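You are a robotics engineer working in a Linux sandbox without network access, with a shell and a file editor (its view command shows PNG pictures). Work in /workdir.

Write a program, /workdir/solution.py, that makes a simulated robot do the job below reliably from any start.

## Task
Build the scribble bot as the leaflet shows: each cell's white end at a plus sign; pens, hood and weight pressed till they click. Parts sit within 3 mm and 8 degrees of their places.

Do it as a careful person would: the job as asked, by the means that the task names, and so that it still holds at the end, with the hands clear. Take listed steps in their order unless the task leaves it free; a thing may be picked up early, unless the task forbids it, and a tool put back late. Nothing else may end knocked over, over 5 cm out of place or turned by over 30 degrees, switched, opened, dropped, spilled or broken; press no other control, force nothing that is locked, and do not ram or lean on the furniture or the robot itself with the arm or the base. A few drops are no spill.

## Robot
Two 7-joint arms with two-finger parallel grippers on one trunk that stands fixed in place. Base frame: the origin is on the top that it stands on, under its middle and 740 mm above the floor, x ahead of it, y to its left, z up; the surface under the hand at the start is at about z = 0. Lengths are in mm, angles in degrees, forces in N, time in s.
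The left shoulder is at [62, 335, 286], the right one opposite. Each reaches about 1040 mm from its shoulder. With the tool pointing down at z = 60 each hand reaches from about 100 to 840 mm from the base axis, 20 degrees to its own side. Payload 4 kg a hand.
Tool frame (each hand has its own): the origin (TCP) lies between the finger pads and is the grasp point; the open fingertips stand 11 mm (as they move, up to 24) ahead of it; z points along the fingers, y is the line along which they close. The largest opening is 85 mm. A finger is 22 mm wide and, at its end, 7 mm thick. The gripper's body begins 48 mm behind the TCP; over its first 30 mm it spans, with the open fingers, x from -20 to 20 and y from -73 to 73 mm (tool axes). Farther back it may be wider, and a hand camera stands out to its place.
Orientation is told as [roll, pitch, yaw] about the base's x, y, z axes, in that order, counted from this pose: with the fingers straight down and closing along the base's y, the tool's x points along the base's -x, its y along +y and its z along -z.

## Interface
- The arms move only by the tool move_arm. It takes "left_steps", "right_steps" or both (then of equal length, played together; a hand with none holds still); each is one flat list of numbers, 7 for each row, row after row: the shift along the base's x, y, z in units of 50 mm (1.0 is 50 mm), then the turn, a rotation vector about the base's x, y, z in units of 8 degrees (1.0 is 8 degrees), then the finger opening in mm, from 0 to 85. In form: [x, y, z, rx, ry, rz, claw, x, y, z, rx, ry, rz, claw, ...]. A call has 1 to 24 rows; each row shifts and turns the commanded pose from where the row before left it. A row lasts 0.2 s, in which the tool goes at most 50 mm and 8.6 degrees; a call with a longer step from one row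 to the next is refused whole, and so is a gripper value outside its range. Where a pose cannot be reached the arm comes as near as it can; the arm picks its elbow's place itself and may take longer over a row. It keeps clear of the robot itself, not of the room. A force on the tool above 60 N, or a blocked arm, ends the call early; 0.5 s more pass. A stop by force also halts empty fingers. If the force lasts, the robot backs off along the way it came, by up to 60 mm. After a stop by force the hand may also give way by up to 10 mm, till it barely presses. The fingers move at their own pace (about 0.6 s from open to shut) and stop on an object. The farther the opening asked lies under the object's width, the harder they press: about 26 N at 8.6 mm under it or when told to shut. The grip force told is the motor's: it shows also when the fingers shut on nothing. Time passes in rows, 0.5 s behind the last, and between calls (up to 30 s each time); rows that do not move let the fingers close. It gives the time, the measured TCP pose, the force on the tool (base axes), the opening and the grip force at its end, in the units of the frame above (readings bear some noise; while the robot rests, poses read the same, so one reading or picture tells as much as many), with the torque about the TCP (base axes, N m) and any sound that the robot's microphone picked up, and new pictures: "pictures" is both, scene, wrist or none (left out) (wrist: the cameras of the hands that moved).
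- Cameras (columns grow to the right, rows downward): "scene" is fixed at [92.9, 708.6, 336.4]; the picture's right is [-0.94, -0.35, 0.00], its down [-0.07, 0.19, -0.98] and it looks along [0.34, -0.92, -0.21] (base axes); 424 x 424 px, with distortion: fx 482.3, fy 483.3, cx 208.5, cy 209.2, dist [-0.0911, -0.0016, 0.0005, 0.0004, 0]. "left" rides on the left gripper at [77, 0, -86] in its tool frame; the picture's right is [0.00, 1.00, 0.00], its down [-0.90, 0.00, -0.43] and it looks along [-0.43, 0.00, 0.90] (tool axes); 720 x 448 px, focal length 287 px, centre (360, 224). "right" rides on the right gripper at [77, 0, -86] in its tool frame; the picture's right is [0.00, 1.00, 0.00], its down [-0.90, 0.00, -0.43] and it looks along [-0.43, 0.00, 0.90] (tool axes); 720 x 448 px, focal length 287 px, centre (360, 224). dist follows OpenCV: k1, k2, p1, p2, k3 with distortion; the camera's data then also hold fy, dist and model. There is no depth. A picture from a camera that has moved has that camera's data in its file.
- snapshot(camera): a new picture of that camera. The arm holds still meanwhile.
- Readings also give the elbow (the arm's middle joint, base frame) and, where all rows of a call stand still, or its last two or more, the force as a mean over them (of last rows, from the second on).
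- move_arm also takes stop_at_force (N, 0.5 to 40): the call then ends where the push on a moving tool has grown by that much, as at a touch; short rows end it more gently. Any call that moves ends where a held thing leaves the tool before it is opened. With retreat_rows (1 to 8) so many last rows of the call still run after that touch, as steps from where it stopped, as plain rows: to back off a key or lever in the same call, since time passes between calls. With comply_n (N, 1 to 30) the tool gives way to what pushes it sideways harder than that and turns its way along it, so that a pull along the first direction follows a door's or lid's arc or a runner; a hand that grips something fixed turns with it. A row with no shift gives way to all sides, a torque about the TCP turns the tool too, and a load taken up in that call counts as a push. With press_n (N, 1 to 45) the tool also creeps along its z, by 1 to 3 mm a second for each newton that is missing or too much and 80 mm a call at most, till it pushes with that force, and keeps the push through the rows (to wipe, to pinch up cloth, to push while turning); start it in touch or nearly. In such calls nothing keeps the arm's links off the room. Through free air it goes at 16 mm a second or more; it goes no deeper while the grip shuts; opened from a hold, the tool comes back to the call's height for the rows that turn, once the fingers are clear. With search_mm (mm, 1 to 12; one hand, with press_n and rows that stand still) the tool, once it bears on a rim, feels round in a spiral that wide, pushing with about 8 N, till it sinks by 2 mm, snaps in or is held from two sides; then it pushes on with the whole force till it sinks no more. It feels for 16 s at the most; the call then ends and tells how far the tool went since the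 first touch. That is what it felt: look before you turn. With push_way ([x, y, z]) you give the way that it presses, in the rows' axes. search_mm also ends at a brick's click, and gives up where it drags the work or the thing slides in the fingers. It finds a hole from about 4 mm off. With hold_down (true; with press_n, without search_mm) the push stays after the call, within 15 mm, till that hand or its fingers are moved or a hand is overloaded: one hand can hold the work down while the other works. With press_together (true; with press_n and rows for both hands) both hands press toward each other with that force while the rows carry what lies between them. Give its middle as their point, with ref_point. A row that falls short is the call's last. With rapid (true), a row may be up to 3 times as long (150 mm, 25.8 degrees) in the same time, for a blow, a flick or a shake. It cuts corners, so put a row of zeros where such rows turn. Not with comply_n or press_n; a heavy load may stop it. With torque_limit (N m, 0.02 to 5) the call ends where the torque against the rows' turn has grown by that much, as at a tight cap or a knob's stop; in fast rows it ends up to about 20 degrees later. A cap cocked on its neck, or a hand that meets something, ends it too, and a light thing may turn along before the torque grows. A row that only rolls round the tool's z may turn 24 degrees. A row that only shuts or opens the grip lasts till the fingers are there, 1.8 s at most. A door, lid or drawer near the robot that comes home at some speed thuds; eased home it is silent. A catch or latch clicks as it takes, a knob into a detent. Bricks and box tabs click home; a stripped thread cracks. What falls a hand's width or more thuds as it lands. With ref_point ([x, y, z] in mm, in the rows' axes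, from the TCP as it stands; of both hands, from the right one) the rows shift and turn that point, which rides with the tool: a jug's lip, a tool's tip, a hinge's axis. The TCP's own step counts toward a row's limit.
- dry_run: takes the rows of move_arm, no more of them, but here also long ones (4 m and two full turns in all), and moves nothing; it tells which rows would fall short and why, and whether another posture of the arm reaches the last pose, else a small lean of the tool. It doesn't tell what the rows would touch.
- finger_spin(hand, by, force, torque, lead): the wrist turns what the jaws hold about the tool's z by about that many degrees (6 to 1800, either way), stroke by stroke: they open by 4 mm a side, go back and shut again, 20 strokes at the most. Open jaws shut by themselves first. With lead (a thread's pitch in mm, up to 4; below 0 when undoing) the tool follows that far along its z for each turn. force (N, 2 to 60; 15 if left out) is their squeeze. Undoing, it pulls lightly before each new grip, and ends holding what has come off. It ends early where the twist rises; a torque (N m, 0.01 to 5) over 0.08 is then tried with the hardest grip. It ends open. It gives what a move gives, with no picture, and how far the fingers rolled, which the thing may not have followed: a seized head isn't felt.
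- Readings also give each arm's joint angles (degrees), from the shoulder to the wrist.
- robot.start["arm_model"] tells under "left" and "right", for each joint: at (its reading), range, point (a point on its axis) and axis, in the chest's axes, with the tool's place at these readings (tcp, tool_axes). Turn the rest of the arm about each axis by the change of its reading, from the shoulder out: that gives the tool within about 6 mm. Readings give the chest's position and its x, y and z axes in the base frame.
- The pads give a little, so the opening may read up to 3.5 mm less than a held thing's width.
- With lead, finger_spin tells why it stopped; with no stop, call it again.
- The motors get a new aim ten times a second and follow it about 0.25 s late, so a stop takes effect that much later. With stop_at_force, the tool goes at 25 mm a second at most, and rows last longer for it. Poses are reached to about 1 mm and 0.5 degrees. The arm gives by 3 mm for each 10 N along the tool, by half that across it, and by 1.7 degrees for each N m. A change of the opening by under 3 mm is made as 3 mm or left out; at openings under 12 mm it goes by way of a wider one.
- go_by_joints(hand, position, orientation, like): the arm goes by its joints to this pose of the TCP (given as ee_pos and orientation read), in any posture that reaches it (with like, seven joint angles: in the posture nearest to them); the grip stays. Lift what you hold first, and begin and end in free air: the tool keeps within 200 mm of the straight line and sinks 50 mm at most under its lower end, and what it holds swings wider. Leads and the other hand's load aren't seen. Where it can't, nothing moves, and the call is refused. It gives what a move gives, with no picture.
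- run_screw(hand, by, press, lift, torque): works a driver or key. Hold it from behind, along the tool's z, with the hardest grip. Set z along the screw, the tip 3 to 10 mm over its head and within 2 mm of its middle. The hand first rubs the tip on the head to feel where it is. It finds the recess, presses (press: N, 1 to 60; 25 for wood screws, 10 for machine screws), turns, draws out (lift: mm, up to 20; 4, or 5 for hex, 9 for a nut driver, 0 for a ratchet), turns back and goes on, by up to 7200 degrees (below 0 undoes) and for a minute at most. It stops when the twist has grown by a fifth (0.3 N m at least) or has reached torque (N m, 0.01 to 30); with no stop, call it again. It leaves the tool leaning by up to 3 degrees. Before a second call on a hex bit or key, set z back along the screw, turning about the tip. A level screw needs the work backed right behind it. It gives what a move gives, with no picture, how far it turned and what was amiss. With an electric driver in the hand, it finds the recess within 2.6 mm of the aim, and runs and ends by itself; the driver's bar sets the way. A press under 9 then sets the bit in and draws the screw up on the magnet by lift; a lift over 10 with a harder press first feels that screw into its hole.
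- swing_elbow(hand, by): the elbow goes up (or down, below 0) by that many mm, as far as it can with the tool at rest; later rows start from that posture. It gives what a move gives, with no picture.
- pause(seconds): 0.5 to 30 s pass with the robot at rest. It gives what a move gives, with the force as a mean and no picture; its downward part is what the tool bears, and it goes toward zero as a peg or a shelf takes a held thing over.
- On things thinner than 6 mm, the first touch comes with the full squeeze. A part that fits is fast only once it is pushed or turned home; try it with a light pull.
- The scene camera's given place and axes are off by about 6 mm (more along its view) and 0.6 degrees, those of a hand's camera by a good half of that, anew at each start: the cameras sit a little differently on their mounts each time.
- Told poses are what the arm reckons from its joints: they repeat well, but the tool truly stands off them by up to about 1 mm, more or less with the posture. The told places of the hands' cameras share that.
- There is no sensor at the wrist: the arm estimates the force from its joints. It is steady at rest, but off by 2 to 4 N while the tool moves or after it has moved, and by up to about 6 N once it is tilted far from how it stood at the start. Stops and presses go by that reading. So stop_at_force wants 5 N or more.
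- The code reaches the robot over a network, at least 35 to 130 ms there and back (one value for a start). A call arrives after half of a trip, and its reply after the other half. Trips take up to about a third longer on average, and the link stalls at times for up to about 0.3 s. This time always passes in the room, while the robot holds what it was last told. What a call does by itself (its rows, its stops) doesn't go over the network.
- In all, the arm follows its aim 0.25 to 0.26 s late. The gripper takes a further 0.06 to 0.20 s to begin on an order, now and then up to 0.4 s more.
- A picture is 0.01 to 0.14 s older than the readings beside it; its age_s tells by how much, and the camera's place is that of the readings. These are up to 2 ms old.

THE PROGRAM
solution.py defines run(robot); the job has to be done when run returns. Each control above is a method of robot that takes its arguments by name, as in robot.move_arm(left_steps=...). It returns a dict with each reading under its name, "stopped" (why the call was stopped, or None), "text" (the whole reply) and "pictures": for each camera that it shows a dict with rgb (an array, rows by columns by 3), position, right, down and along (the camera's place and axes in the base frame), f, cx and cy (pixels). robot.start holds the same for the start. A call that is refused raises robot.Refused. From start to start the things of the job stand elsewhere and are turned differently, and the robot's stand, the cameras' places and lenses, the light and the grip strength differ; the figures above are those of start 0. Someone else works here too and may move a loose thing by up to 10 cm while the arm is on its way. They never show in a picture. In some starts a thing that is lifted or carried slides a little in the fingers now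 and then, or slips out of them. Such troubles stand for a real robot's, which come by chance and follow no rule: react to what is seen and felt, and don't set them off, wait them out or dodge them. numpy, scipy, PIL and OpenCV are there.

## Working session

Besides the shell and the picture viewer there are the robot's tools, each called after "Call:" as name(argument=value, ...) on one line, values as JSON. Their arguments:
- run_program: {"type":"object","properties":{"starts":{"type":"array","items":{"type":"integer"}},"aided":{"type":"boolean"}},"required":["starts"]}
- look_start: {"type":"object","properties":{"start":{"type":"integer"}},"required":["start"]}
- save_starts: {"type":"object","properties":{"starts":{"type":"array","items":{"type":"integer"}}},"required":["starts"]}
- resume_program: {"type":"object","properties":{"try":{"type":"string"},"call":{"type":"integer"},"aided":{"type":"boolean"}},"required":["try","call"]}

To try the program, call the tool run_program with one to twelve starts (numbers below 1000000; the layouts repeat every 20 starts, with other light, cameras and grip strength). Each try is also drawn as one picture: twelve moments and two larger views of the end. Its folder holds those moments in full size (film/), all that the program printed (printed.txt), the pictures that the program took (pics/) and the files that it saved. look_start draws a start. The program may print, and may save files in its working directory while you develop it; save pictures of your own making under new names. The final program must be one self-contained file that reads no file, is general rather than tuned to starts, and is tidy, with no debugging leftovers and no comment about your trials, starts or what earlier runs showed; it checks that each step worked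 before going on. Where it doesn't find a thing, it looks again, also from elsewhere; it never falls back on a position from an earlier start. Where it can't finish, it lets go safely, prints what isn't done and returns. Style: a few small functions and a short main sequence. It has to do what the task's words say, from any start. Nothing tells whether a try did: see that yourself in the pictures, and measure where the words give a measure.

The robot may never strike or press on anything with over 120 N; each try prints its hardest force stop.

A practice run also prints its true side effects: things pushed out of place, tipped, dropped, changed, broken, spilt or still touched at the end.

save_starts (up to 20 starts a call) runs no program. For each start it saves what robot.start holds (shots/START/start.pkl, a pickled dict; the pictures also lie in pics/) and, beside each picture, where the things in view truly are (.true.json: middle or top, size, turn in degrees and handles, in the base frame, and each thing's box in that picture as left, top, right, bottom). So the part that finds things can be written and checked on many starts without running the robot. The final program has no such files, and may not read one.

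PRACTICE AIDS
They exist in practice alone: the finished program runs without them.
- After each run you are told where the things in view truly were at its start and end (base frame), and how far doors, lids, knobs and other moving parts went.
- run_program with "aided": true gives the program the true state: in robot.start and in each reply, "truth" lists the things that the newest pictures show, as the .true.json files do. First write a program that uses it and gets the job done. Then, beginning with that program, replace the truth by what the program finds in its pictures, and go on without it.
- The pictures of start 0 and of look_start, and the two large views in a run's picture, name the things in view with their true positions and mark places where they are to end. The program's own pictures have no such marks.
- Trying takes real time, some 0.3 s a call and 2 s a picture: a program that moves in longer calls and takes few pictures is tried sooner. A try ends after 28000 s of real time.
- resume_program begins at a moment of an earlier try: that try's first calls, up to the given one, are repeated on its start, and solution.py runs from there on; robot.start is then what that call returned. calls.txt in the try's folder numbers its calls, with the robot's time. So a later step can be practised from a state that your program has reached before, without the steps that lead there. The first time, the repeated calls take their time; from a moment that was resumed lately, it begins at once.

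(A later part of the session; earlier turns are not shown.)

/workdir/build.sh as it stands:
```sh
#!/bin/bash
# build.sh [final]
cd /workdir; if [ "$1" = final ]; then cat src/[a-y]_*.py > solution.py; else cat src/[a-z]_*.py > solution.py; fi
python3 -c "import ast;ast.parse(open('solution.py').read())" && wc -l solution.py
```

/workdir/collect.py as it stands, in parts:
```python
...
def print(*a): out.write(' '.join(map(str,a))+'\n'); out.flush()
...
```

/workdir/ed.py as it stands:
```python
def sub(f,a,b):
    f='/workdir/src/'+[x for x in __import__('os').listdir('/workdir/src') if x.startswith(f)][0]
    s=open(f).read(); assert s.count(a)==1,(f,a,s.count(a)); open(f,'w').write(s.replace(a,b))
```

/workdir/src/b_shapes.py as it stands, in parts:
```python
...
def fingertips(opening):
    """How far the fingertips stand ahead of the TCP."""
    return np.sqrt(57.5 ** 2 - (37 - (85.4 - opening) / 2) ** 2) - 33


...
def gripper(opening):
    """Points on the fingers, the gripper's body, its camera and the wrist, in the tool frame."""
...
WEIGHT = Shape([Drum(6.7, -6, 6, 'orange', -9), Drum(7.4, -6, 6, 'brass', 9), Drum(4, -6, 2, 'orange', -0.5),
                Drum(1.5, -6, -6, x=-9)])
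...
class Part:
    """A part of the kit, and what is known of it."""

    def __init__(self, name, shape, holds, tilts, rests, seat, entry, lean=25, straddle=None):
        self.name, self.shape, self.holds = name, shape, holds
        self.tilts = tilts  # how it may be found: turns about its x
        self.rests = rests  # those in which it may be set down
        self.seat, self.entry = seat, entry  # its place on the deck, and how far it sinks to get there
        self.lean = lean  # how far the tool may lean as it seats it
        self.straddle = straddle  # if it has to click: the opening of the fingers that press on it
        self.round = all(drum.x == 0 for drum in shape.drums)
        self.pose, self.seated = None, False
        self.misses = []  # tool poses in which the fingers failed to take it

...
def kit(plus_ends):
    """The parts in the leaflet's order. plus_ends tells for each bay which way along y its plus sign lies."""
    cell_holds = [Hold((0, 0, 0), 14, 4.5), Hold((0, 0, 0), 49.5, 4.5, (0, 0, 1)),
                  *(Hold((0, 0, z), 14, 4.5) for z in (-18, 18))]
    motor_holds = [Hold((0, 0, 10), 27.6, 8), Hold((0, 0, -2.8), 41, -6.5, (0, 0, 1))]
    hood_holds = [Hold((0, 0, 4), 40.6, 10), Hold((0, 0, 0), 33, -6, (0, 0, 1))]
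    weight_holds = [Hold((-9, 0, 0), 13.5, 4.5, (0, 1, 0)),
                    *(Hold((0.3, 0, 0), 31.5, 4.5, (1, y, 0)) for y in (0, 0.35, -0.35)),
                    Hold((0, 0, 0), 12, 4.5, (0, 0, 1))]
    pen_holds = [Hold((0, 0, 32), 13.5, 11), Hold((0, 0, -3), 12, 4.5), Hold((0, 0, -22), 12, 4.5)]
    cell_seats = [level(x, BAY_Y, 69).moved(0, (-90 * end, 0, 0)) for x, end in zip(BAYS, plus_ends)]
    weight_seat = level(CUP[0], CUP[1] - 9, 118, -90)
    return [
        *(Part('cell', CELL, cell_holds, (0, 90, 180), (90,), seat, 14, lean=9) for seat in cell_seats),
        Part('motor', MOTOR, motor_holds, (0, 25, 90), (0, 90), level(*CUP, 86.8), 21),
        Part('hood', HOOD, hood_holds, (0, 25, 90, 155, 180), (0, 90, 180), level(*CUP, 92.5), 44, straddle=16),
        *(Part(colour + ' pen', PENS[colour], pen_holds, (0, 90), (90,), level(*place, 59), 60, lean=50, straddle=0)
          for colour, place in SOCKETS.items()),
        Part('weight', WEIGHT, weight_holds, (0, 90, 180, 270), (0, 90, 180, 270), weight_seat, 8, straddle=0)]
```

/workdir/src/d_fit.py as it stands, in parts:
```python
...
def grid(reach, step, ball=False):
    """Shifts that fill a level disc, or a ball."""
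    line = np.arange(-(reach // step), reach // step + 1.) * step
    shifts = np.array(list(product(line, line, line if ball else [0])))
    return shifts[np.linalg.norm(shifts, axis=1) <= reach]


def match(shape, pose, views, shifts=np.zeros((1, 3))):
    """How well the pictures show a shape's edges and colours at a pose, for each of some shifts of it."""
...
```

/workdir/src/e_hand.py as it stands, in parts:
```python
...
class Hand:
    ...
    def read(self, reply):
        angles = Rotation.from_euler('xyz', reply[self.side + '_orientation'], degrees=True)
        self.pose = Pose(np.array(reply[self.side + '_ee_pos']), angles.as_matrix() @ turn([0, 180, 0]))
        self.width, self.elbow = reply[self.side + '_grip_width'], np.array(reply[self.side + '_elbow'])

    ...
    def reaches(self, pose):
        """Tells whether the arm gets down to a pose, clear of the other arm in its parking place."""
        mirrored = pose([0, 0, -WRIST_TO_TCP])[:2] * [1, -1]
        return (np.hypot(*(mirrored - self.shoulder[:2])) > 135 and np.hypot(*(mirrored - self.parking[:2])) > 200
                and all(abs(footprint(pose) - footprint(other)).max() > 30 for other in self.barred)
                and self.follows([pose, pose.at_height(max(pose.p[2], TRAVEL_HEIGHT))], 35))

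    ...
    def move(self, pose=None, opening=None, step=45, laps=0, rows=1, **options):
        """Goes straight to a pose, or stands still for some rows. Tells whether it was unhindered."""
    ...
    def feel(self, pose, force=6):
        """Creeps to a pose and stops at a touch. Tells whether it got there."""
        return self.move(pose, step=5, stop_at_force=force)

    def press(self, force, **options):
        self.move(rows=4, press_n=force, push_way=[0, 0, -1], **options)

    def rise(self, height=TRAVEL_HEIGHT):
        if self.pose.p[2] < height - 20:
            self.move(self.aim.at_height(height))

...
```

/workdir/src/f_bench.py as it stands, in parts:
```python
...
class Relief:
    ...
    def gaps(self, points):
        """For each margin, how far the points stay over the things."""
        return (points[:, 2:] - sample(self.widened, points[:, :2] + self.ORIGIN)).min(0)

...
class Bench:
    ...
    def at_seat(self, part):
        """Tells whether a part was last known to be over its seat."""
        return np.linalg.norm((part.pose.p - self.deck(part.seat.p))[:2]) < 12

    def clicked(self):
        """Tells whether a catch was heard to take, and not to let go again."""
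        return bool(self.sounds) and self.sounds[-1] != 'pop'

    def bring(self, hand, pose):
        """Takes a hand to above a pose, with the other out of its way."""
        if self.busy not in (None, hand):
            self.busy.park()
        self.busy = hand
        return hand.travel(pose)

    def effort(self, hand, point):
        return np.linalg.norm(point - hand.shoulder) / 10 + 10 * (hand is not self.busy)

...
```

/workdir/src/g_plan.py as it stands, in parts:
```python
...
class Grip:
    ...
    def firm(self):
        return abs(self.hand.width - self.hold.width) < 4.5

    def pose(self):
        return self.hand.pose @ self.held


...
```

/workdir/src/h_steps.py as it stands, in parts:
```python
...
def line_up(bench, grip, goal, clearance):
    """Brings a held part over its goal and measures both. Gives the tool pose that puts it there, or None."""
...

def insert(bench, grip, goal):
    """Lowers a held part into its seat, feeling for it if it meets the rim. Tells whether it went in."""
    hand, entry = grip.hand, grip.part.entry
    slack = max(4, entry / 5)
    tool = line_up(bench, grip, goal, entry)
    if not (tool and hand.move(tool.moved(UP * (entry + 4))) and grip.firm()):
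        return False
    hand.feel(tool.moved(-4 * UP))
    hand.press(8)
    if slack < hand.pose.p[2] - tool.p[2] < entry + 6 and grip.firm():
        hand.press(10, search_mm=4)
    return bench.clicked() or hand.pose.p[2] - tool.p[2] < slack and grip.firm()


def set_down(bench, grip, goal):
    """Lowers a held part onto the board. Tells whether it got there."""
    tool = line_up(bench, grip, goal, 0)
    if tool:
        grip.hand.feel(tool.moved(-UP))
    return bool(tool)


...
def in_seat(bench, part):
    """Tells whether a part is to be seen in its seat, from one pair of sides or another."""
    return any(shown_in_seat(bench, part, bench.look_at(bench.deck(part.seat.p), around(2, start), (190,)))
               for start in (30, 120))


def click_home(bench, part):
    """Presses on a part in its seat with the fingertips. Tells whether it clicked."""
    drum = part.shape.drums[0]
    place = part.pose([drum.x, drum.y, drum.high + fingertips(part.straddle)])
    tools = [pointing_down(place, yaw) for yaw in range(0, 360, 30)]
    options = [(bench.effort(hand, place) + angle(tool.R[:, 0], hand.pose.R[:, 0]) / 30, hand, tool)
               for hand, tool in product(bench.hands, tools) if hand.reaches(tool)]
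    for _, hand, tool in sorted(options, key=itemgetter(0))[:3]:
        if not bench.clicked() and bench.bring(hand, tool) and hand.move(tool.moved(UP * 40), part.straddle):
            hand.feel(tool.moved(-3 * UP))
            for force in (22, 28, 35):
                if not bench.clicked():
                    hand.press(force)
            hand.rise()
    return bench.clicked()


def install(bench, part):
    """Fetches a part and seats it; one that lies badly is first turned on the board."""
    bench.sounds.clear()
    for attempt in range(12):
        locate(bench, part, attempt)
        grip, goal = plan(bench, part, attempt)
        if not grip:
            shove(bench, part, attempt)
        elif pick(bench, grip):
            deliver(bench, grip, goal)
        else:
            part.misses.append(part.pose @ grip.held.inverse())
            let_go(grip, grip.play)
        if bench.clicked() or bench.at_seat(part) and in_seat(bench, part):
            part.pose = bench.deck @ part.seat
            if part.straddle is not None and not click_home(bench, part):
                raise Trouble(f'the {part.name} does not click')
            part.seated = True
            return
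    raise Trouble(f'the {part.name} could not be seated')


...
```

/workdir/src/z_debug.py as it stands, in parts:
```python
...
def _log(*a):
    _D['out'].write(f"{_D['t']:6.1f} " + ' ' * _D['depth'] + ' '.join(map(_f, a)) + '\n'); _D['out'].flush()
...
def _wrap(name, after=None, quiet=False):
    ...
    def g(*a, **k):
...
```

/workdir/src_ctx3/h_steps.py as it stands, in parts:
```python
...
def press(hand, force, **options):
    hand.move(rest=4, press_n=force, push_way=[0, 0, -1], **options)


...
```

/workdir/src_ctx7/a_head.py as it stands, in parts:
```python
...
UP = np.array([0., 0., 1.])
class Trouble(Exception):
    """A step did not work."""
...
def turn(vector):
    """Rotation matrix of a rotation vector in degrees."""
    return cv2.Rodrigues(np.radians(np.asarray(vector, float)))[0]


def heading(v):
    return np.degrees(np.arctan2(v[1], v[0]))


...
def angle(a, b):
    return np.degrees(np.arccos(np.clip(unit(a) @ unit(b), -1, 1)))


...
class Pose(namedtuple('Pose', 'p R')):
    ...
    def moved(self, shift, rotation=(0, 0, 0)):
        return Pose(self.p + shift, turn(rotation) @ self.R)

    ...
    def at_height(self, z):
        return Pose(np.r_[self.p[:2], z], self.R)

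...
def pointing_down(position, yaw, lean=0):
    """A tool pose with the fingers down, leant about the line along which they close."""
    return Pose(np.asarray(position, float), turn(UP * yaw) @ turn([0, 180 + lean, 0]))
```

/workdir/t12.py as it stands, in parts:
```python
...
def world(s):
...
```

View /workdir/v/m.png

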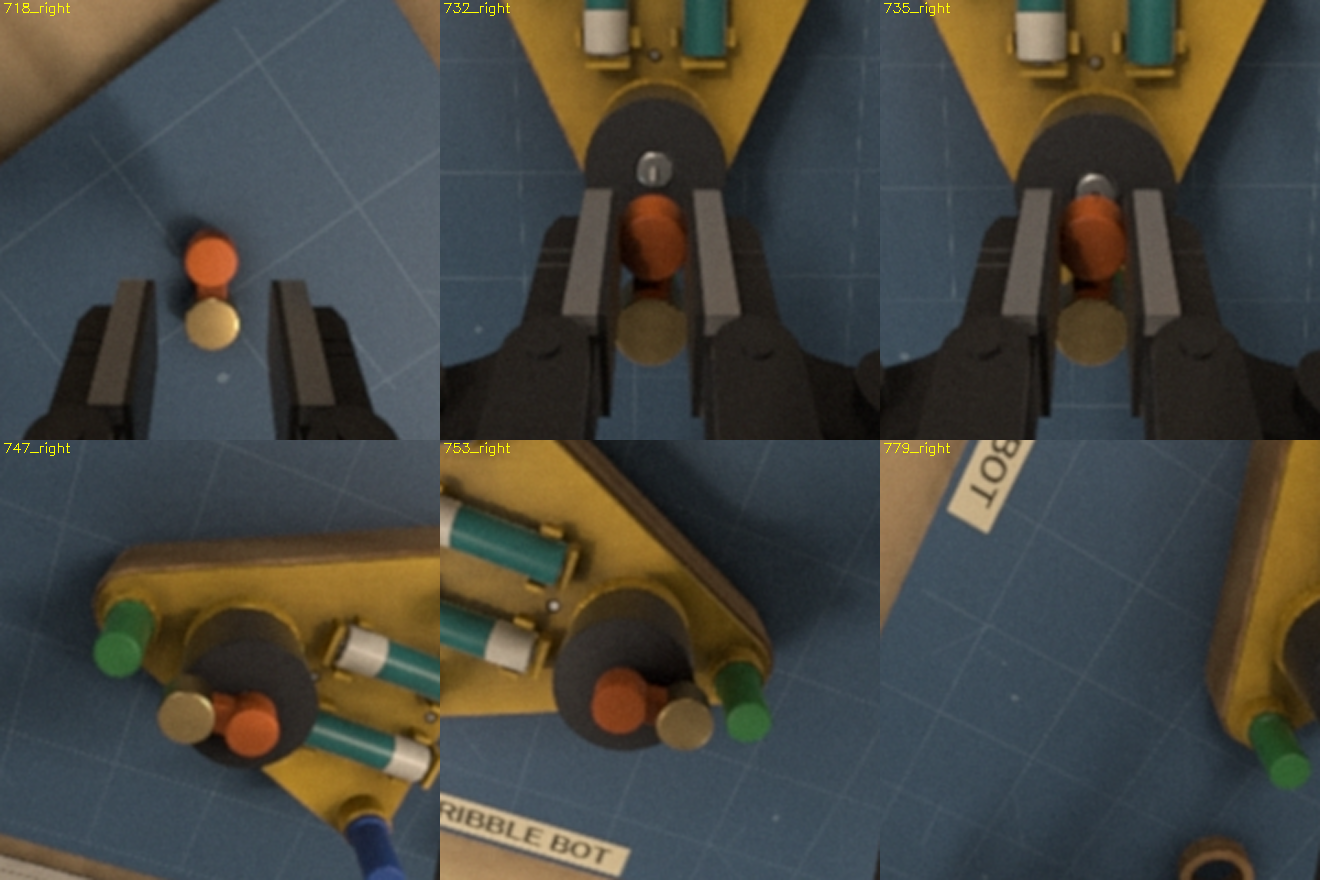

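```bash
cd /workdir && python3 - <<'E'
import glob,re
for f in sorted(glob.glob('runs/0[12][0-9]_*/out.txt')):
    if f<'runs/015': continue
    L=open(f).read().split('\n'); cur=None
    for i,l in enumerate(L):
        m=re.match(r'\s*[\d.]+\s+install\s+(\S.*)',l)
        if m and '->' not in l: cur=m[1].strip()
        if 'search_mm' in l:
            nxt=[x for x in L[i:] if 'shown_in_seat ->' in x][:1]
            print(f[5:-8],cur,re.sub(r"\{.*?\}",'',l)[:190]); 
            if cur=='weight': print('      ',L[i-1][:90],'\n      ',nxt[0][:170] if nxt else '')
E
```

```text
015_start17 weight 1129.4    #627 m r [280.3 -71.5 138.9] F [ 0.9 -0.9  4.8] w 14.10  the right tool went since the first touch: [-0.4, -0.5, -6.1] | stopped in row 4 (right hand): it sank and bears again, or 
       1126.9    #626 m r [280.6 -71.1 144.8] F [ 0.9 -1.3  8.1] w 14.10 {'press_n': 8}  
       1153.5   shown_in_seat -> True weight d[-0.   0.4  1.2] rot[ 0.6 -0.5  0.3] m0.97 TRUTH[280.0, -81.0, 119.0] yaw-90.0 tilt0 err[0.1 0.1 0.2] (0.1s)
016_start8 hood 1123.0    #620 m l [331.5 -20.7 109.9] F [-1.  -2.4 10. ] w 40.30  the left tool went since the first touch: [1.6, 1.8, -0.5] | hardest press of base, trunk or arm so far: 49 N
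018_start40 weight 1675.3    #918 m r [328.9 -72.  138.4] F [ 0.1 -0.4  2.2] w 14.00  the right tool went since the first touch: [-2.7, -2.0, -7.3] | stopped in row 4 (right hand): it sank and bears again, or 
       1667.7    #917 m r [331.6 -69.8 145.7] F [-2.9 -2.6  7.7] w 14.00 {'press_n': 8}  
       1708.5   shown_in_seat -> True weight d[-2.1 -0.9  1.3] rot[ 0.6 -0.4  0.6] m1.04 TRUTH[329.0, -81.0, 119.0] yaw-90.0 tilt0 err[ 0.2 -0.1  0.3] (0.1s)
018_start45 weight 1058.8    #588 m l [280.2  26.9 139.5] F [-0.8  0.3  2. ] w 14.00  the left tool went since the first touch: [-0.9, 0.3, -6.5] | stopped in row 4 (left hand): it sank and bears again, or is 
       1056.0    #587 m l [281.2  26.8 145.9] F [-1.   0.8  8.2] w 14.00 {'press_n': 8}  
       1088.3   shown_in_seat -> True weight d[-0.5  1.2  1.2] rot[ 0.1 -0.5  0.4] m1.03 TRUTH[280.0, 19.0, 119.0] yaw-90.0 tilt0 err[-0.1  0.4  0.2] (0.1s)
018_start46 weight 1057.7    #581 m l [280.5  27.1 138.6] F [0.  0.9 0.4] w 14.00  the left tool went since the first touch: [-0.1, 0.3, -5.5] | stopped in row 4 (left hand): it sank and bears again, or is hel
       1055.2    #580 m l [280.7  27.1 144.2] F [-0.6  4.3  8.9] w 14.00 {'press_n': 8}  
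       1087.7   shown_in_seat -> True weight d[0.  0.6 1.2] rot[ 0.7  0.2 -0.9] m1.02 TRUTH[280.0, 19.0, 119.0] yaw-91.0 tilt0 err[0.3 0.6 0.2] (0.1s)
019_start8 red pen 2290.8    #1253 m r [265.5  57.8  97.2] F [ 2.8 -2.7  6.5] w 14.00  the right tool went since the first touch: [-1.6, 2.4, -0.7]
019_start8 weight 2521.3    #1369 m l [328.9 -20.9 138.5] F [ 0.2 -1.   2.6] w 14.00  the left tool went since the first touch: [-3.8, 3.3, -7.7] | stopped in row 4 (left hand): it sank and bears again, or is
       2513.0    #1368 m l [332.8 -24.2 146.3] F [-1.8  1.3  6.9] w 14.00 {'press_n': 8}  
       2543.6   shown_in_seat -> False weight d[-0.4 -0.4 -1.1] rot[ 4.3  4.6 -0.4] m0.33 TRUTH[329.0, -30.0, 119.0] yaw-90.0 tilt0 err[ 3.1 -3.5 -2.1] (0.1s)
022_start11 weight 2334.7    #1306 m r [331.3 -21.9 146.2] F [-1.6  1.8  7.5] w 14.00  the right tool went since the first touch: [1.0, 0.3, 0.0]
       2317.9    #1305 m r [330.3 -22.1 146.4] F [-1.6 -0.7  7. ] w 14.00 {'press_n': 8}  
       2563.5   shown_in_seat -> False weight d[0.3 0.3 0.2] rot[-2.9  1.9  1.8] m0.26 TRUTH[333.0, -24.0, 121.0] yaw-82.0 tilt152 err[-3.6 -4.1 -2.8] (0.1s)
022_start11 weight 2360.9    #1318 m r [331.1 -19.5 146.2] F [-0.9  2.2  7.6] w 14.00  the right tool went since the first touch: [0.5, 0.1, -0.1]
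       2344.1    #1317 m r [330.6 -19.5 146.3] F [-0.3 -1.2  6.4] w 14.00 {'press_n': 8}  
       2563.5   shown_in_seat -> False weight d[0.3 0.3 0.2] rot[-2.9  1.9  1.8] m0.26 TRUTH[333.0, -24.0, 121.0] yaw-82.0 tilt152 err[-3.6 -4.1 -2.8] (0.1s)
022_start11 weight 2387.1    #1330 m r [330.9 -19.9 145.5] F [0.9 1.7 6.5] w 14.00  the right tool went since the first touch: [0.4, -1.9, -0.2]
       2370.3    #1329 m r [330.7 -18.  146. ] F [-1.3 -0.9  7.4] w 14.00 {'press_n': 8}  
       2563.5   shown_in_seat -> False weight d[0.3 0.3 0.2] rot[-2.9  1.9  1.8] m0.26 TRUTH[333.0, -24.0, 121.0] yaw-82.0 tilt152 err[-3.6 -4.1 -2.8] (0.1s)
022_start11 weight 2512.0    #1389 m r [330.2 -20.1 145.9] F [-0.4  2.2  8.2] w 14.00  the right tool went since the first touch: [0.7, 0.0, -0.2]
       2495.2    #1388 m r [329.5 -20.  146.1] F [-0.3 -0.3  7. ] w 14.00 {'press_n': 8}  
       2563.5   shown_in_seat -> False weight d[0.3 0.3 0.2] rot[-2.9  1.9  1.8] m0.26 TRUTH[333.0, -24.0, 121.0] yaw-82.0 tilt152 err[-3.6 -4.1 -2.8] (0.1s)
022_start11 weight 2538.4    #1401 m r [331.5 -15.8 141.9] F [-0.4  3.   7.9] w 14.00  the right tool went since the first touch: [1.3, 4.5, -3.8]
       2521.6    #1400 m r [330.  -20.5 145.9] F [ 0.5 -1.   7.2] w 14.00 {'press_n': 8}  
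       2563.5   shown_in_seat -> False weight d[0.3 0.3 0.2] rot[-2.9  1.9  1.8] m0.26 TRUTH[333.0, -24.0, 121.0] yaw-82.0 tilt152 err[-3.6 -4.1 -2.8] (0.1s)
022_start11 weight 3016.0    #1613 m r [325.1 -17.6 141.7] F [-0.4  0.2  1.4] w 14.00  the right tool went since the first touch: [-3.3, 1.6, -5.5] | stopped in row 4 (right hand): it sank and bears again, or 
       3010.0    #1612 m r [328.6 -19.2 147.2] F [ 0.  -0.4  7.1] w 14.00 {'press_n': 8}  
       3042.4   shown_in_seat -> False weight d[-0.3  0.1  0.7] rot[ 1.   0.7 -2.3] m0.45 TRUTH[326.0, -27.0, 121.0] yaw-90.0 tilt172 err[ 1.7 -1.1 -2.3] (0.1s)
022_start12 weight 2517.1    #1422 m r [329.1 -23.2 139. ] F [ 1.6 -1.1  0.3] w 14.00  the right tool went since the first touch: [-2.7, -2.8, -7.1] | stopped in row 4 (right hand): it sank and bears again, or
       2509.8    #1421 m r [331.8 -20.4 146.2] F [-0.8 -2.7  7.5] w 14.00 {'press_n': 8}  
       2550.3   shown_in_seat -> True weight d[-2.  -1.8  0.9] rot[ 1.9 -0.8  1.2] m1.02 TRUTH[329.0, -32.0, 119.0] yaw-89.0 tilt0 err[ 0.5  0.3 -0.1] (0.1s)
022_start2 weight 2262.3    #1228 m r [328.6 -20.8 139.1] F [-1.8 -1.2  1. ] w 14.10  the right tool went since the first touch: [-2.7, -0.2, -7.0] | stopped in row 4 (right hand): it sank and bears again, or
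       2257.4    #1227 m r [331.4 -20.5 146. ] F [-3.6 -3.8  7.5] w 14.10 {'press_n': 8}  
       2287.5   shown_in_seat -> True weight d[-2.   0.6  1.7] rot[ 0.5 -0.2 -0.2] m1.03 TRUTH[329.0, -31.0, 119.0] yaw-91.0 tilt0 err[-0.2  1.   0.7] (0.1s)
022_start8 weight 1877.7    #1070 m r [329.9 -21.7 139.4] F [-1.4  0.8  1.5] w 14.00  the right tool went since the first touch: [0.3, -2.1, -6.7] | stopped in row 4 (right hand): it sank and bears again, or 
       1873.4    #1069 m r [329.6 -19.7 145.9] F [-0.5 -1.3  7.6] w 14.00 {'press_n': 8}  
       1910.7   shown_in_seat -> True weight d[ 0.6 -1.   1.2] rot[ 1.1 -0.6  0.8] m1.05 TRUTH[330.0, -31.0, 119.0] yaw-90.0 tilt0 err[-0.   0.7  0.2] (0.1s)
023_start63 weight 1204.3    #637 m r [330.6  77.5 139.5] F [ 0.6  2.2 -0.1] w 14.00  the right tool went since the first touch: [-0.8, -2.0, -6.3] | stopped in row 4 (right hand): it sank and bears again, or 
       1200.3    #636 m r [331.4  79.4 145.7] F [-1.6 -0.8  7.9] w 14.00 {'press_n': 8}  
       1237.0   shown_in_seat -> True weight d[-0.5 -0.8  1.8] rot[ 0.5 -0.2  0.1] m1.02 TRUTH[331.0, 68.0, 119.0] yaw-89.0 tilt0 err[-0.3  0.5  0.8] (0.1s)
023_start68 blue pen 1236.5    #672 m r [360.3  47.4 102.4] F [ 2.3 -2.8  5.2] w 13.50  the right tool went since the first touch: [-1.6, -1.2, -1.8] | heard: snap | stopped in row 4 (right hand): it sank and be
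024_start12 red pen 2133.6    #1119 m r [297.7  48.9 106.6] F [-1.1 -1.8  5.9] w 13.60  the right tool went since the first touch: [0.9, 1.3, 0.0]
024_start12 red pen 2175.7    #1132 m r [275.4  60.1 106.8] F [-3.8  3.4  7.6] w 13.60  the right tool went since the first touch: [0.7, -1.7, -0.2]
024_start12 red pen 2206.9    #1145 m r [266.1  44.6 104.3] F [-4.8 -1.7  7.7] w 13.60  the right tool went since the first touch: [0.0, 1.3, -0.3]
024_start12 red pen 2379.8    #1248 m l [277.5  50.4 131.6] F [ 1.   1.  -1.2] w 14.00  the left tool went since the first touch: [-4.4, 3.6, -5.2] | stopped in row 4 (left hand): it sank and bears again, or is
024_start12 red pen 2400.2    #1262 m l [281.   49.4 102.6] F [ 1.5 -1.8 -2.3] w 14.00  the left tool went since the first touch: [-1.7, 3.3, -41.8] | stopped in row 4 (left hand): it sank and bears again, or i
024_start3 motor 1067.1    #534 m l [328.8  77.2 113.4] F [1.8 0.2 1. ] w 27.50  the left tool went since the first touch: [-2.3, 0.1, 0.2] | stopped in row 4 (left hand): it sank and bears again, or is held
025_start10 green pen 1362.2    #732 m r [336.6 -80.1  95.8] F [-0.1 -2.4  3.7] w 13.70  the right tool went since the first touch: [-0.3, -0.1, -18.7] | stopped in row 4 (right hand): it sank and bears again, or
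025_start15 weight 2286.3    #1212 m r [ 330.2 -121.4  138.8] F [ 0.8 -2.2  4.2] w 14.10  the right tool went since the first touch: [-0.6, -0.1, -5.8] | stopped in row 4 (right hand): it sank and bears again,
       2283.8    #1211 m r [ 330.8 -121.3  144.6] F [-1.5 -2.2  7.8] w 14.10 {'press_n': 8}  
       2319.8   shown_in_seat -> True weight d[0.5 1.  1.4] rot[ 0.5 -0.7  0.9] m1.04 TRUTH[331.0, -130.0, 119.0] yaw-89.0 tilt0 err[-0.4 -0.3  0.4] (0.1s)
025_start76 blue pen 1462.8    #768 m l [329.   94.7 119.8] F [3.4 5.5 8.5] w 13.70  the left tool went since the first touch: [0.8, -4.4, -2.5]
025_start76 weight 1960.1    #1033 m l [280.9  23.2 139.1] F [ 1.5 -1.6  3.5] w 14.80  the left tool went since the first touch: [1.3, 1.0, -6.2] | stopped in row 4 (left hand): it sank and bears again, or is 
       1955.1    #1032 m l [279.9  22.1 145.1] F [ 0.7 -0.4  7.5] w 14.80 {'press_n': 8}  
       1992.8   shown_in_seat -> True weight d[1.8 0.7 1.7] rot[ 0.8 -0.   0.6] m1.00 TRUTH[281.0, 19.0, 119.0] yaw-90.0 tilt0 err[0.3 0.7 0.7] (0.1s)
```

```bash
cd /workdir && cat > solution.py <<'E'
import numpy as np
def show(r, robot):
    print(' | '.join(l for l in r['text'].split('\n') if l and not l.startswith(('left_','chest','right_joint','right_elbow','left j','right j')))[:700])
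    for t in robot.snapshot(camera='right')['truth']:
        if any(k in t['name'] for k in ('weight','hood','motor','deck')): print('   ',t['name'],t['centre'],t.get('yaw'),t.get('tilt'))
def run(robot):
    show(robot.start, robot)
    show(robot.move_arm(right_steps=[0,0,0,0,0,0,0]*4, press_n=10, push_way=[0,0,-1], search_mm=4), robot)
    show(robot.move_arm(right_steps=[0,0,0,0,0,0,18]), robot)
    show(robot.move_arm(right_steps=[0,0,.9,0,0,0,18]), robot)
E
```

```text
(no output)
```

Call:
resume_program(try="027_start115", call=686, aided=true)

```text
start 115: the program ran to its end; ended at 1251 s after 7 calls; force stops 0; side effects: none; picture: runs/028_start115/film.png
truly, at the start (base frame, mm): round cell middle [92.0, 41.0, 7.0], turned -57.0 degrees; round cell middle [199.0, 4.0, 19.0], turned 57.0 degrees; shaker motor middle [309.0, -251.0, 41.0], turned 62.0 degrees; red felt pen middle [385.0, 165.0, 57.0], turned -90.0 degrees; blue felt pen middle [385.0, 110.0, 57.0], turned -90.0 degrees; green felt pen middle [385.0, 55.0, 57.0], turned -90.0 degrees; motor hood middle [441.0, -368.0, 29.0], turned 132.0 degrees; wobble weight middle [267.0, -356.0, 18.0], turned 55.0 degrees; bot leaflet middle [594.0, -49.0, 133.0], turned -90.0 degrees; bot deck middle [330.0, -107.0, 71.0], turned -90.0 degrees; blue project board middle [330.0, -100.0, 31.0], turned -90.0 degrees; green club t-shirt middle [619.0, 310.0, 35.0], its own corners (two of the hem, then the upper outer ends) [[538.0, 315.0, 2.0], [614.0, 333.0, 1.0], [635.0, 212.0, 1.0], [558.0, 383.0, 3.0]], the middle of its top edge [711.0, 258.0, 2.0], 17% lying open
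truly, at the end (base frame, mm): round cell middle [313.0, -69.0, 69.0], turned -90.0 degrees; round cell middle [346.0, -69.0, 69.0], turned 90.0 degrees; red felt pen middle [282.0, -52.0, 59.0], turned -90.0 degrees; blue felt pen middle [378.0, -52.0, 59.0], turned -58.0 degrees; green felt pen middle [330.0, -162.0, 59.0], turned -16.0 degrees; motor hood middle [330.0, -122.0, 94.0], turned 180.0 degrees; wobble weight middle [330.0, -131.0, 119.0], turned -87.0 degrees; bot deck middle [330.0, -107.0, 71.0], turned -90.0 degrees; blue project board middle [330.0, -100.0, 31.0], turned -90.0 degrees; bot leaflet middle [594.0, -49.0, 133.0], turned -90.0 degrees; green club t-shirt middle [619.0, 310.0, 35.0], its own corners (two of the hem, then the upper outer ends) [[538.0, 315.0, 2.0], [614.0, 333.0, 1.0], [635.0, 212.0, 1.0], [558.0, 383.0, 3.0]], the middle of its top edge [711.0, 258.0, 2.0], 17% lying open
t: 1229.7 | right_ee_pos: [330.5, -126.7, 146.1] | right_orientation: [0.4, 14.7, -89.3] | right_wrist_force: [-3.4, -2.2, 6.6] | right_mean force: [-3.41, -2.28, 7.14] | right_wrist_torque: [0.37, -0.18, 0.02] | right_grip_width: 14.1 | right_grip_force: 28.0
    shaker motor [330.0, -122.0, 92.0] -166.0 0
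    motor hood [330.0, -122.0, 93.0] 162.0 0
    wobble weight [331.0, -131.0, 125.0] -90.0 1
    bot deck [330.0, -107.0, 71.0] -90.0 0
t: 1247.5 | right_ee_pos: [328.0, -127.9, 138.9] | right_orientation: [0.5, 14.5, -91.1] | right_wrist_force: [0.4, 0.9, 7.5] | right_mean force: [-1.19, -0.29, 7.8] | right_wrist_torque: [-0.1, -0.19, 0.08] | right_grip_width: 14.1 | right_grip_force: 27.3 | the right tool went since the first touch: [-2.5, -1.0, -1.4] | heard: pop
    shaker motor [329.0, -122.0, 92.0] -156.0 1
    motor hood [330.0, -122.0, 94.0] 180.0 0
    wobble weight [329.0, -132.0, 119.0] -87.0 2
    bot deck [330.0, -107.0, 71.0] -90.0 0
t: 1249.2 | right_ee_pos: [327.9, -127.9, 138.9] | right_orientation: [0.6, 14.7, -91.1] | right_wrist_force: [-1.9, 1.2, 0.9] | right_mean force: [-1.8, 1.23, 1.06] | right_wrist_torque: [-0.2, -0.19, 0.11] | right_grip_width: 18.1 | right_grip_force: 0.1
    shaker motor [330.0, -122.0, 91.0] -157.0 0
    motor hood [330.0, -122.0, 94.0] 180.0 0
    wobble weight [330.0, -131.0, 119.0] -88.0 0
    bot deck [330.0, -107.0, 71.0] -90.0 0
t: 1250.4 | right_ee_pos: [325.6, -127.8, 181.1] | right_orientation: [0.2, 15.0, -91.2] | right_wrist_force: [-1.0, 1.2, 1.2] | right_wrist_torque: [-0.18, -0.16, 0.02] | right_grip_width: 18.1 | right_grip_force: 0.1
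    shaker motor [330.0, -122.0, 91.0] -157.0 0
    motor hood [330.0, -122.0, 94.0] 180.0 0
    wobble weight [330.0, -131.0, 119.0] -87.0 0
    bot deck [330.0, -107.0, 71.0] -90.0 0
```

```bash
cd /workdir && ./build.sh final; python3 - <<'E'
import glob,re,collections
C=collections.Counter()
for f in sorted(glob.glob('runs/0[12][0-9]_*/out.txt')):
    if f<'runs/015': continue
    cur=None; step=None; seq=''
    for l in open(f):
        m=re.match(r'\s*[\d.]+\s+install\s+(\S.*)',l)
        if m and '->' not in l: cur=m[1].strip()
        m=re.match(r'\s*[\d.]+\s+(insert|click_home|pick|carry|locate|shove|set_down|line_up)\s',l)
        if m: step=m[1]+('-done' if '->' in l else '')
        for h in re.findall(r'heard:[^|]*',l):
            C[(cur.split()[-1] if cur else '',step,h.strip())]+=1
            if 'pop' in h: print(f[5:-8],cur,step,l.strip()[:150])
for k,v in sorted(C.items(),key=str): print(k,v)
E
```

```text
1249 solution.py
022_start11 weight shove 2670.2   #1453 m l [331.8 -15.6 146.3] F [-0.9  1.8  0. ] w 0.00 {'stop_at_force': 10} heard: pop
('cell', 'carry', 'heard: thud') 15
('hood', 'carry', 'heard: thud') 9
('hood', 'click_home', 'heard: snap') 43
('hood', 'line_up', 'heard: thud') 1
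('motor', 'carry', 'heard: thud') 7
('pen', 'carry', 'heard: thud') 14
('pen', 'click_home', 'heard: snap') 116
('pen', 'insert-done', 'heard: snap') 1
('pen', 'line_up-done', 'heard: snap') 6
('weight', 'carry', 'heard: thud') 6
('weight', 'click_home', 'heard: snap') 39
('weight', 'shove', 'heard: pop') 1
```

```bash
cd /workdir && cat > solution.py <<'E'
import numpy as np, re
def run(robot):
    S={'r':robot.start}
    P=lambda: np.array(S['r']['right_ee_pos'])
    def mv(d,n=1,**k):
        S['r']=robot.move_arm(right_steps=[*(np.array(d)/50/n),0,0,0,0]*n,**k)
        h=re.findall('heard:.*',S['r']['text'])
        if h: print(h)
    p0=P()
    for y in np.arange(-2.1,2.2,.7):
        row=''
        for x in np.arange(-2.1,2.2,.7):
            t=p0+[x,y,6]
            mv([0,0,t[2]-P()[2]+3]); mv(t-P()); e=P()-p0
            mv([0,0,-16],4,stop_at_force=6); z1=P()[2]
            mv([0,0,0],4,press_n=8,push_way=[0,0,-1]); z2=P()[2]
            mv([0,0,0],4,press_n=12,push_way=[0,0,-1]); z3=P()[2]
            row+=f'({e[0]:4.1f},{e[1]:4.1f}) '+''.join('#' if z<p0[2]-4.5 else '+' if z<p0[2]-2.2 else '.' for z in (z1,z2,z3))+' '
        print(row)
    for t in robot.snapshot(camera='right')['truth']:
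        if any(k in t['name'] for k in ('weight','hood','motor','deck')): print('   ',t['name'],t['centre'],t.get('yaw'),t.get('tilt'))
    print(P()-p0)
E
```

```text
(no output)
```

Call:
resume_program(try="027_start115", call=686, aided=true)

```text
start 115: the program ran to its end; ended at 1527 s after 246 calls; force stops 0; side effects: bot weight is still touched; picture: runs/029_start115/film.png
truly, at the start (base frame, mm): round cell middle [92.0, 41.0, 7.0], turned -57.0 degrees; round cell middle [199.0, 4.0, 19.0], turned 57.0 degrees; shaker motor middle [309.0, -251.0, 41.0], turned 62.0 degrees; red felt pen middle [385.0, 165.0, 57.0], turned -90.0 degrees; blue felt pen middle [385.0, 110.0, 57.0], turned -90.0 degrees; green felt pen middle [385.0, 55.0, 57.0], turned -90.0 degrees; motor hood middle [441.0, -368.0, 29.0], turned 132.0 degrees; wobble weight middle [267.0, -356.0, 18.0], turned 55.0 degrees; bot leaflet middle [594.0, -49.0, 133.0], turned -90.0 degrees; bot deck middle [330.0, -107.0, 71.0], turned -90.0 degrees; blue project board middle [330.0, -100.0, 31.0], turned -90.0 degrees; green club t-shirt middle [619.0, 310.0, 35.0], its own corners (two of the hem, then the upper outer ends) [[538.0, 315.0, 2.0], [614.0, 333.0, 1.0], [635.0, 212.0, 1.0], [558.0, 383.0, 3.0]], the middle of its top edge [711.0, 258.0, 2.0], 17% lying open
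truly, at the end (base frame, mm): round cell middle [314.0, -68.0, 69.0], turned -91.0 degrees; round cell middle [347.0, -68.0, 69.0], turned 89.0 degrees; shaker motor middle [330.0, -121.0, 91.0], turned -166.0 degrees; red felt pen middle [283.0, -51.0, 59.0], turned -90.0 degrees; blue felt pen middle [379.0, -52.0, 59.0], turned -59.0 degrees; green felt pen middle [330.0, -162.0, 59.0], turned -17.0 degrees; motor hood middle [330.0, -122.0, 93.0], turned 161.0 degrees; wobble weight middle [332.0, -128.0, 127.0], turned -91.0 degrees; bot deck middle [330.0, -106.0, 71.0], turned -91.0 degrees; blue project board middle [330.0, -100.0, 31.0], turned -90.0 degrees; bot leaflet middle [594.0, -49.0, 133.0], turned -90.0 degrees; green club t-shirt middle [619.0, 310.0, 35.0], its own corners (two of the hem, then the upper outer ends) [[538.0, 315.0, 2.0], [614.0, 333.0, 1.0], [635.0, 212.0, 1.0], [558.0, 383.0, 3.0]], the middle of its top edge [711.0, 258.0, 2.0], 17% lying open
(-2.2,-2.0) ... (-1.1,-1.6) ... (-0.8,-1.6) ... ( 0.1,-1.7) ... ( 0.8,-1.4) ... ( 1.3,-2.2) ... ( 3.0,-1.8) ... 
(-1.6,-0.9) ### (-1.0,-1.0) .## (-0.3,-1.9) ..# (-0.2,-0.4) ... ( 0.8,-1.3) ... ( 1.2,-0.7) ... ( 2.6,-1.4) ... 
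(-2.9,-1.1) ... (-1.9,-0.1) ### (-1.2,-0.5) ### (-1.1,-0.8) ... ( 1.3,-0.4) ... ( 1.0,-0.5) ... ( 2.5,-0.5) ... 
(-2.4,-0.5) ### (-1.6, 0.6) ### (-0.5,-0.3) ### ( 0.0,-0.3) ... ( 1.4,-0.1) ... ( 0.9, 0.2) ... ( 2.0, 0.6) ... 
(-2.0, 0.9) ### (-1.3, 1.4) ... (-1.0, 1.1) .+# ( 0.4, 0.7) ... ( 0.9, 0.8) ... ( 1.4, 0.1) ... ( 1.6, 1.1) ... 
(-1.4, 1.3) ... (-1.1, 0.8) .## (-0.5, 1.9) ... (-0.4, 1.8) ### ( 0.1, 1.6) ... ( 1.6, 1.7) ... ( 2.1, 1.7) ... 
(-2.1, 2.4) ... (-2.1, 1.5) ... (-1.2, 1.4) ... ( 0.3, 2.2) ..# ( 0.7, 1.9) ... ( 1.8, 1.9) ... ( 2.1, 2.3) ... 
    shaker motor [330.0, -121.0, 91.0] -166.0 0
    motor hood [330.0, -122.0, 93.0] 161.0 0
    wobble weight [332.0, -128.0, 127.0] -91.0 3
    bot deck [330.0, -106.0, 71.0] -91.0 0
[ 1.7  2.7 -0.5]
```

```bash
cd /workdir && python3 - <<'E'
from ed import sub
s=open('src/h_steps.py').read()
a=s.index('def insert('); b=s.index('def set_down(')
s=s[:a]+'''def insert(bench, grip, goal):
    """Lowers a held part into its seat; a narrow one is probed for, straight down. Tells whether it went in."""
    hand, part = grip.hand, grip.part
    tool = line_up(bench, grip, goal, part.entry)
    for shift in sorted(grid(part.probing, 1.1), key=np.linalg.norm):
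        if not (tool and hand.move(tool.moved(shift + UP * (part.entry + 4))) and grip.firm()):
            break
        hand.feel(tool.moved(shift - 4 * UP))
        hand.press(10)
        if bench.catches() > 0 or hand.pose.p[2] - tool.p[2] < max(4, part.entry / 5) and grip.firm():
            return True
        hand.move(hand.aim.at_height(tool.p[2] + part.entry + 12), step=25)
    return False


'''+s[b:]
a=s.index('def click_home('); b=s.index('def install(')
s=s[:a]+'''def press_on(bench, part):
    """Presses on a part in its seat with the fingertips, harder and harder, till a catch is heard."""
    drum, relief, before = part.shape.drums[0], bench.relief(part), bench.catches()
    place = part.pose([drum.x, drum.y, drum.high + fingertips(part.straddle)])
    tools = [pointing_down(place, heading(bench.deck.R[:, 0]) + yaw) for yaw in range(0, 360, 30)]
    options = [(bench.effort(hand, place) + angle(tool.R[:, 0], hand.pose.R[:, 0]) / 30, hand, tool)
               for hand, tool in product(bench.hands, tools)
               if hand.reaches(tool) and relief.gaps(tool(gripper(part.straddle)))[0] > 0]
    for _, hand, tool in sorted(options, key=itemgetter(0))[:3]:
        if bench.catches() <= before and bench.bring(hand, tool) and hand.move(tool.moved(UP * 40), part.straddle):
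            hand.feel(tool.moved(-3 * UP))
            for force in (22, 28, 35):
                if bench.catches() <= before:
                    hand.press(force)
            hand.rise()


def click_home(bench, part):
    """Presses a part home if it has a catch, and the earlier ones if one has popped. Tells whether they all hold."""
    due = int(part.straddle is not None)
    for other in bench.parts:
        if other is part or other.seated and 'pop' in bench.sounds:
            if other.straddle is not None and bench.catches() < due:
                press_on(bench, other)
    return bench.catches() >= due


'''+s[b:]
open('src/h_steps.py','w').write(s)
sub('h',"""        if bench.clicked() or bench.at_seat(part) and in_seat(bench, part):
            part.pose = bench.deck @ part.seat
            if part.straddle is not None and not click_home(bench, part):
                raise Trouble(f'the {part.name} does not click')
""","""        if bench.catches() > 0 or bench.at_seat(part) and in_seat(bench, part):
            part.pose = bench.deck @ part.seat
            if not click_home(bench, part):
                raise Trouble(f'a catch does not hold as the {part.name} is seated')
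""")
sub('f','''    def clicked(self):
        """Tells whether a catch was heard to take, and not to let go again."""
        return bool(self.sounds) and self.sounds[-1] != 'pop'
''','''    def catches(self):
        """How many catches were heard to take during this step, less those heard to pop."""
        return len(self.sounds) - 2 * self.sounds.count('pop')
''')
sub('b',"lean=25, straddle=None):","lean=25, straddle=None, probing=0):")
sub('b',"""        self.round = all(""","""        self.probing = probing  # how far to the sides its seat is probed for
        self.round = all(""")
sub('b',"44, straddle=16)","44, straddle=20)")
sub('b',"""        Part('weight', WEIGHT, weight_holds, (0, 90, 180, 270), (0, 90, 180, 270), weight_seat, 8, straddle=0)]""",
"""        Part('weight', WEIGHT, weight_holds, (0, 90, 180, 270), (0, 90, 180, 270), weight_seat, 8,
             straddle=0, probing=2.5)]""")
sub('e',"""    def press(self, force, **options):
        self.move(rows=4, press_n=force, push_way=[0, 0, -1], **options)""","""    def press(self, force):
        self.move(rows=4, press_n=force, push_way=[0, 0, -1])""")
E
grep -n "clicked" src/*.py; ./build.sh final; cat t12.py | head -30; python3 -c "
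from solution import *
print(grid(0,1.1), len(grid(2.5,1.1)))"
```

```text
1262 solution.py
from ds import *
import json
def truths(s):
    T={}
    for c in ['left','right','scene']:
        for t in json.load(open(f'shots/{s}/pics/000_{c}.true.json'))['things']: T[t['name'],tuple(t['centre'])]=t
    return list(T.values())
def world(s):
    st=pickle.load(open(f'shots/{s}/start.pkl','rb')); b=Bench(types.SimpleNamespace(start=st)); T=truths(s)
    g=lambda k:[t for t in T if k in t['name']]
    B=g('project board')[0]['centre']; b.deck=b.board=level(B[0],B[1]); L=g('leaflet'); b.leaflet=level(B[0]+178,L[0]['centre'][1] if L else B[1])
    cells=g('cell')
    for p in b.parts:
        t=(cells.pop() if cells else None) if p.name=='cell' else (g({'motor':'shaker'}.get(p.name,p.name.replace('pen','felt')))+[None])[0]
        if not t: continue
        c=np.array(t['centre']); yaw=t['yaw']
        if p.name=='cell': R=turn(UP*yaw)@turn([0,90,0])
        elif p.name=='weight': R=turn(UP*yaw)@turn([t['tilt'],0,0])
        else: R=turn(UP*yaw)@turn([0,t['tilt'],0])
        if p.name=='motor': c=c-4.4*R[:,2]
        p.pose=Pose(c,R)
    return b
def simulate(b,p):
    o=[]
    for k in range(5):
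        g,goal=plan(b,p,k)
        if not g: o.append(f'NONE({len(list(grips(b,p,p.pose,b.relief(p))))})'); break
        pass; t=p.pose@g.held.inverse(); u=g.tool(goal.pose)
        o.append(f"{g.hand.side[0]}{g.hold.width:.0f}:{angle(t.axis,-UP):.0f}>{angle(u.axis,-UP):.0f}"+('' if goal.is_seat else f"B{goal.pose.p[2]-12-lowest(p.shape,goal.pose.R):.0f}"))
        b.busy=g.hand
[[-0. -0.  0.]] 21
```

```bash
cd /workdir && cat > t45.py <<'E'
import re
src=open('t12.py').read(); exec(src[:src.index('def simulate')])
for s in range(20):
    b=world(s); o=[]
    for p in b.parts: p.pose=b.deck@p.seat; p.seated=True
    for part in b.parts:
        if part.straddle is None: continue
        drum, relief = part.shape.drums[0], b.relief(part)
        place = part.pose([drum.x, drum.y, drum.high + fingertips(part.straddle)])
        tools=[pointing_down(place,yaw) for yaw in range(0,360,30)]
        o.append(f"{sum(h.reaches(t) and relief.gaps(t(gripper(part.straddle)))[0]>0 for h in b.hands for t in tools)}/{sum(bool(h.reaches(t)) for h in b.hands for t in tools)}")
    print(s,*o,end=' | ')
E
python3 t45.py
cat >> src/z_debug.py <<'E'
BIAS, POP = 1, 1
_lu = line_up
def line_up(b, g, goal, c):
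    t = _lu(b, g, goal, c)
    if t and BIAS and g.part.name == 'weight' and goal.is_seat:
        a = (b.deck.p[0] * 1000) % 360; t = t.moved(turn(UP * a) @ [1.9, 0, 0]); _log('BIAS', a)
    return t
_ins = insert
def insert(b, g, goal):
    r = _ins(b, g, goal)
    if r and POP and g.part.name == 'weight':
        for k in range(2):
            if 'pop' not in b.sounds: g.hand.move(rows=4, press_n=10, push_way=[0, 0, -1], search_mm=4)
    return r
_wrap('press_on')
E
./build.sh
```

```text
0 4/22 8/22 23/23 22/22 22/22 | 1 4/22 8/23 22/22 22/22 22/22 | 2 4/22 8/23 22/22 22/22 22/22 | 3 4/22 8/22 22/22 22/22 22/22 | 4 4/22 8/23 22/22 22/22 22/22 | 5 4/22 8/22 22/22 22/22 22/22 | 6 4/22 8/22 22/22 22/22 22/22 | 7 4/22 8/22 22/22 22/22 22/22 | 8 4/22 8/23 22/22 22/22 22/22 | 9 4/22 8/23 22/22 22/22 22/22 | 10 4/22 8/23 22/22 22/22 22/22 | 11 4/22 8/23 22/22 22/22 22/22 | 12 4/22 8/23 22/22 22/22 22/22 | 13 4/22 8/23 22/22 22/22 22/22 | 14 4/22 8/23 22/22 22/22 22/22 | 15 4/22 8/22 22/22 22/22 22/22 | 16 4/22 8/22 22/22 22/22 22/22 | 17 4/22 8/23 22/22 22/22 22/22 | 18 4/22 8/23 22/22 22/22 22/22 | 19 4/22 8/23 22/22 22/22 22/22 | 1403 solution.py
```

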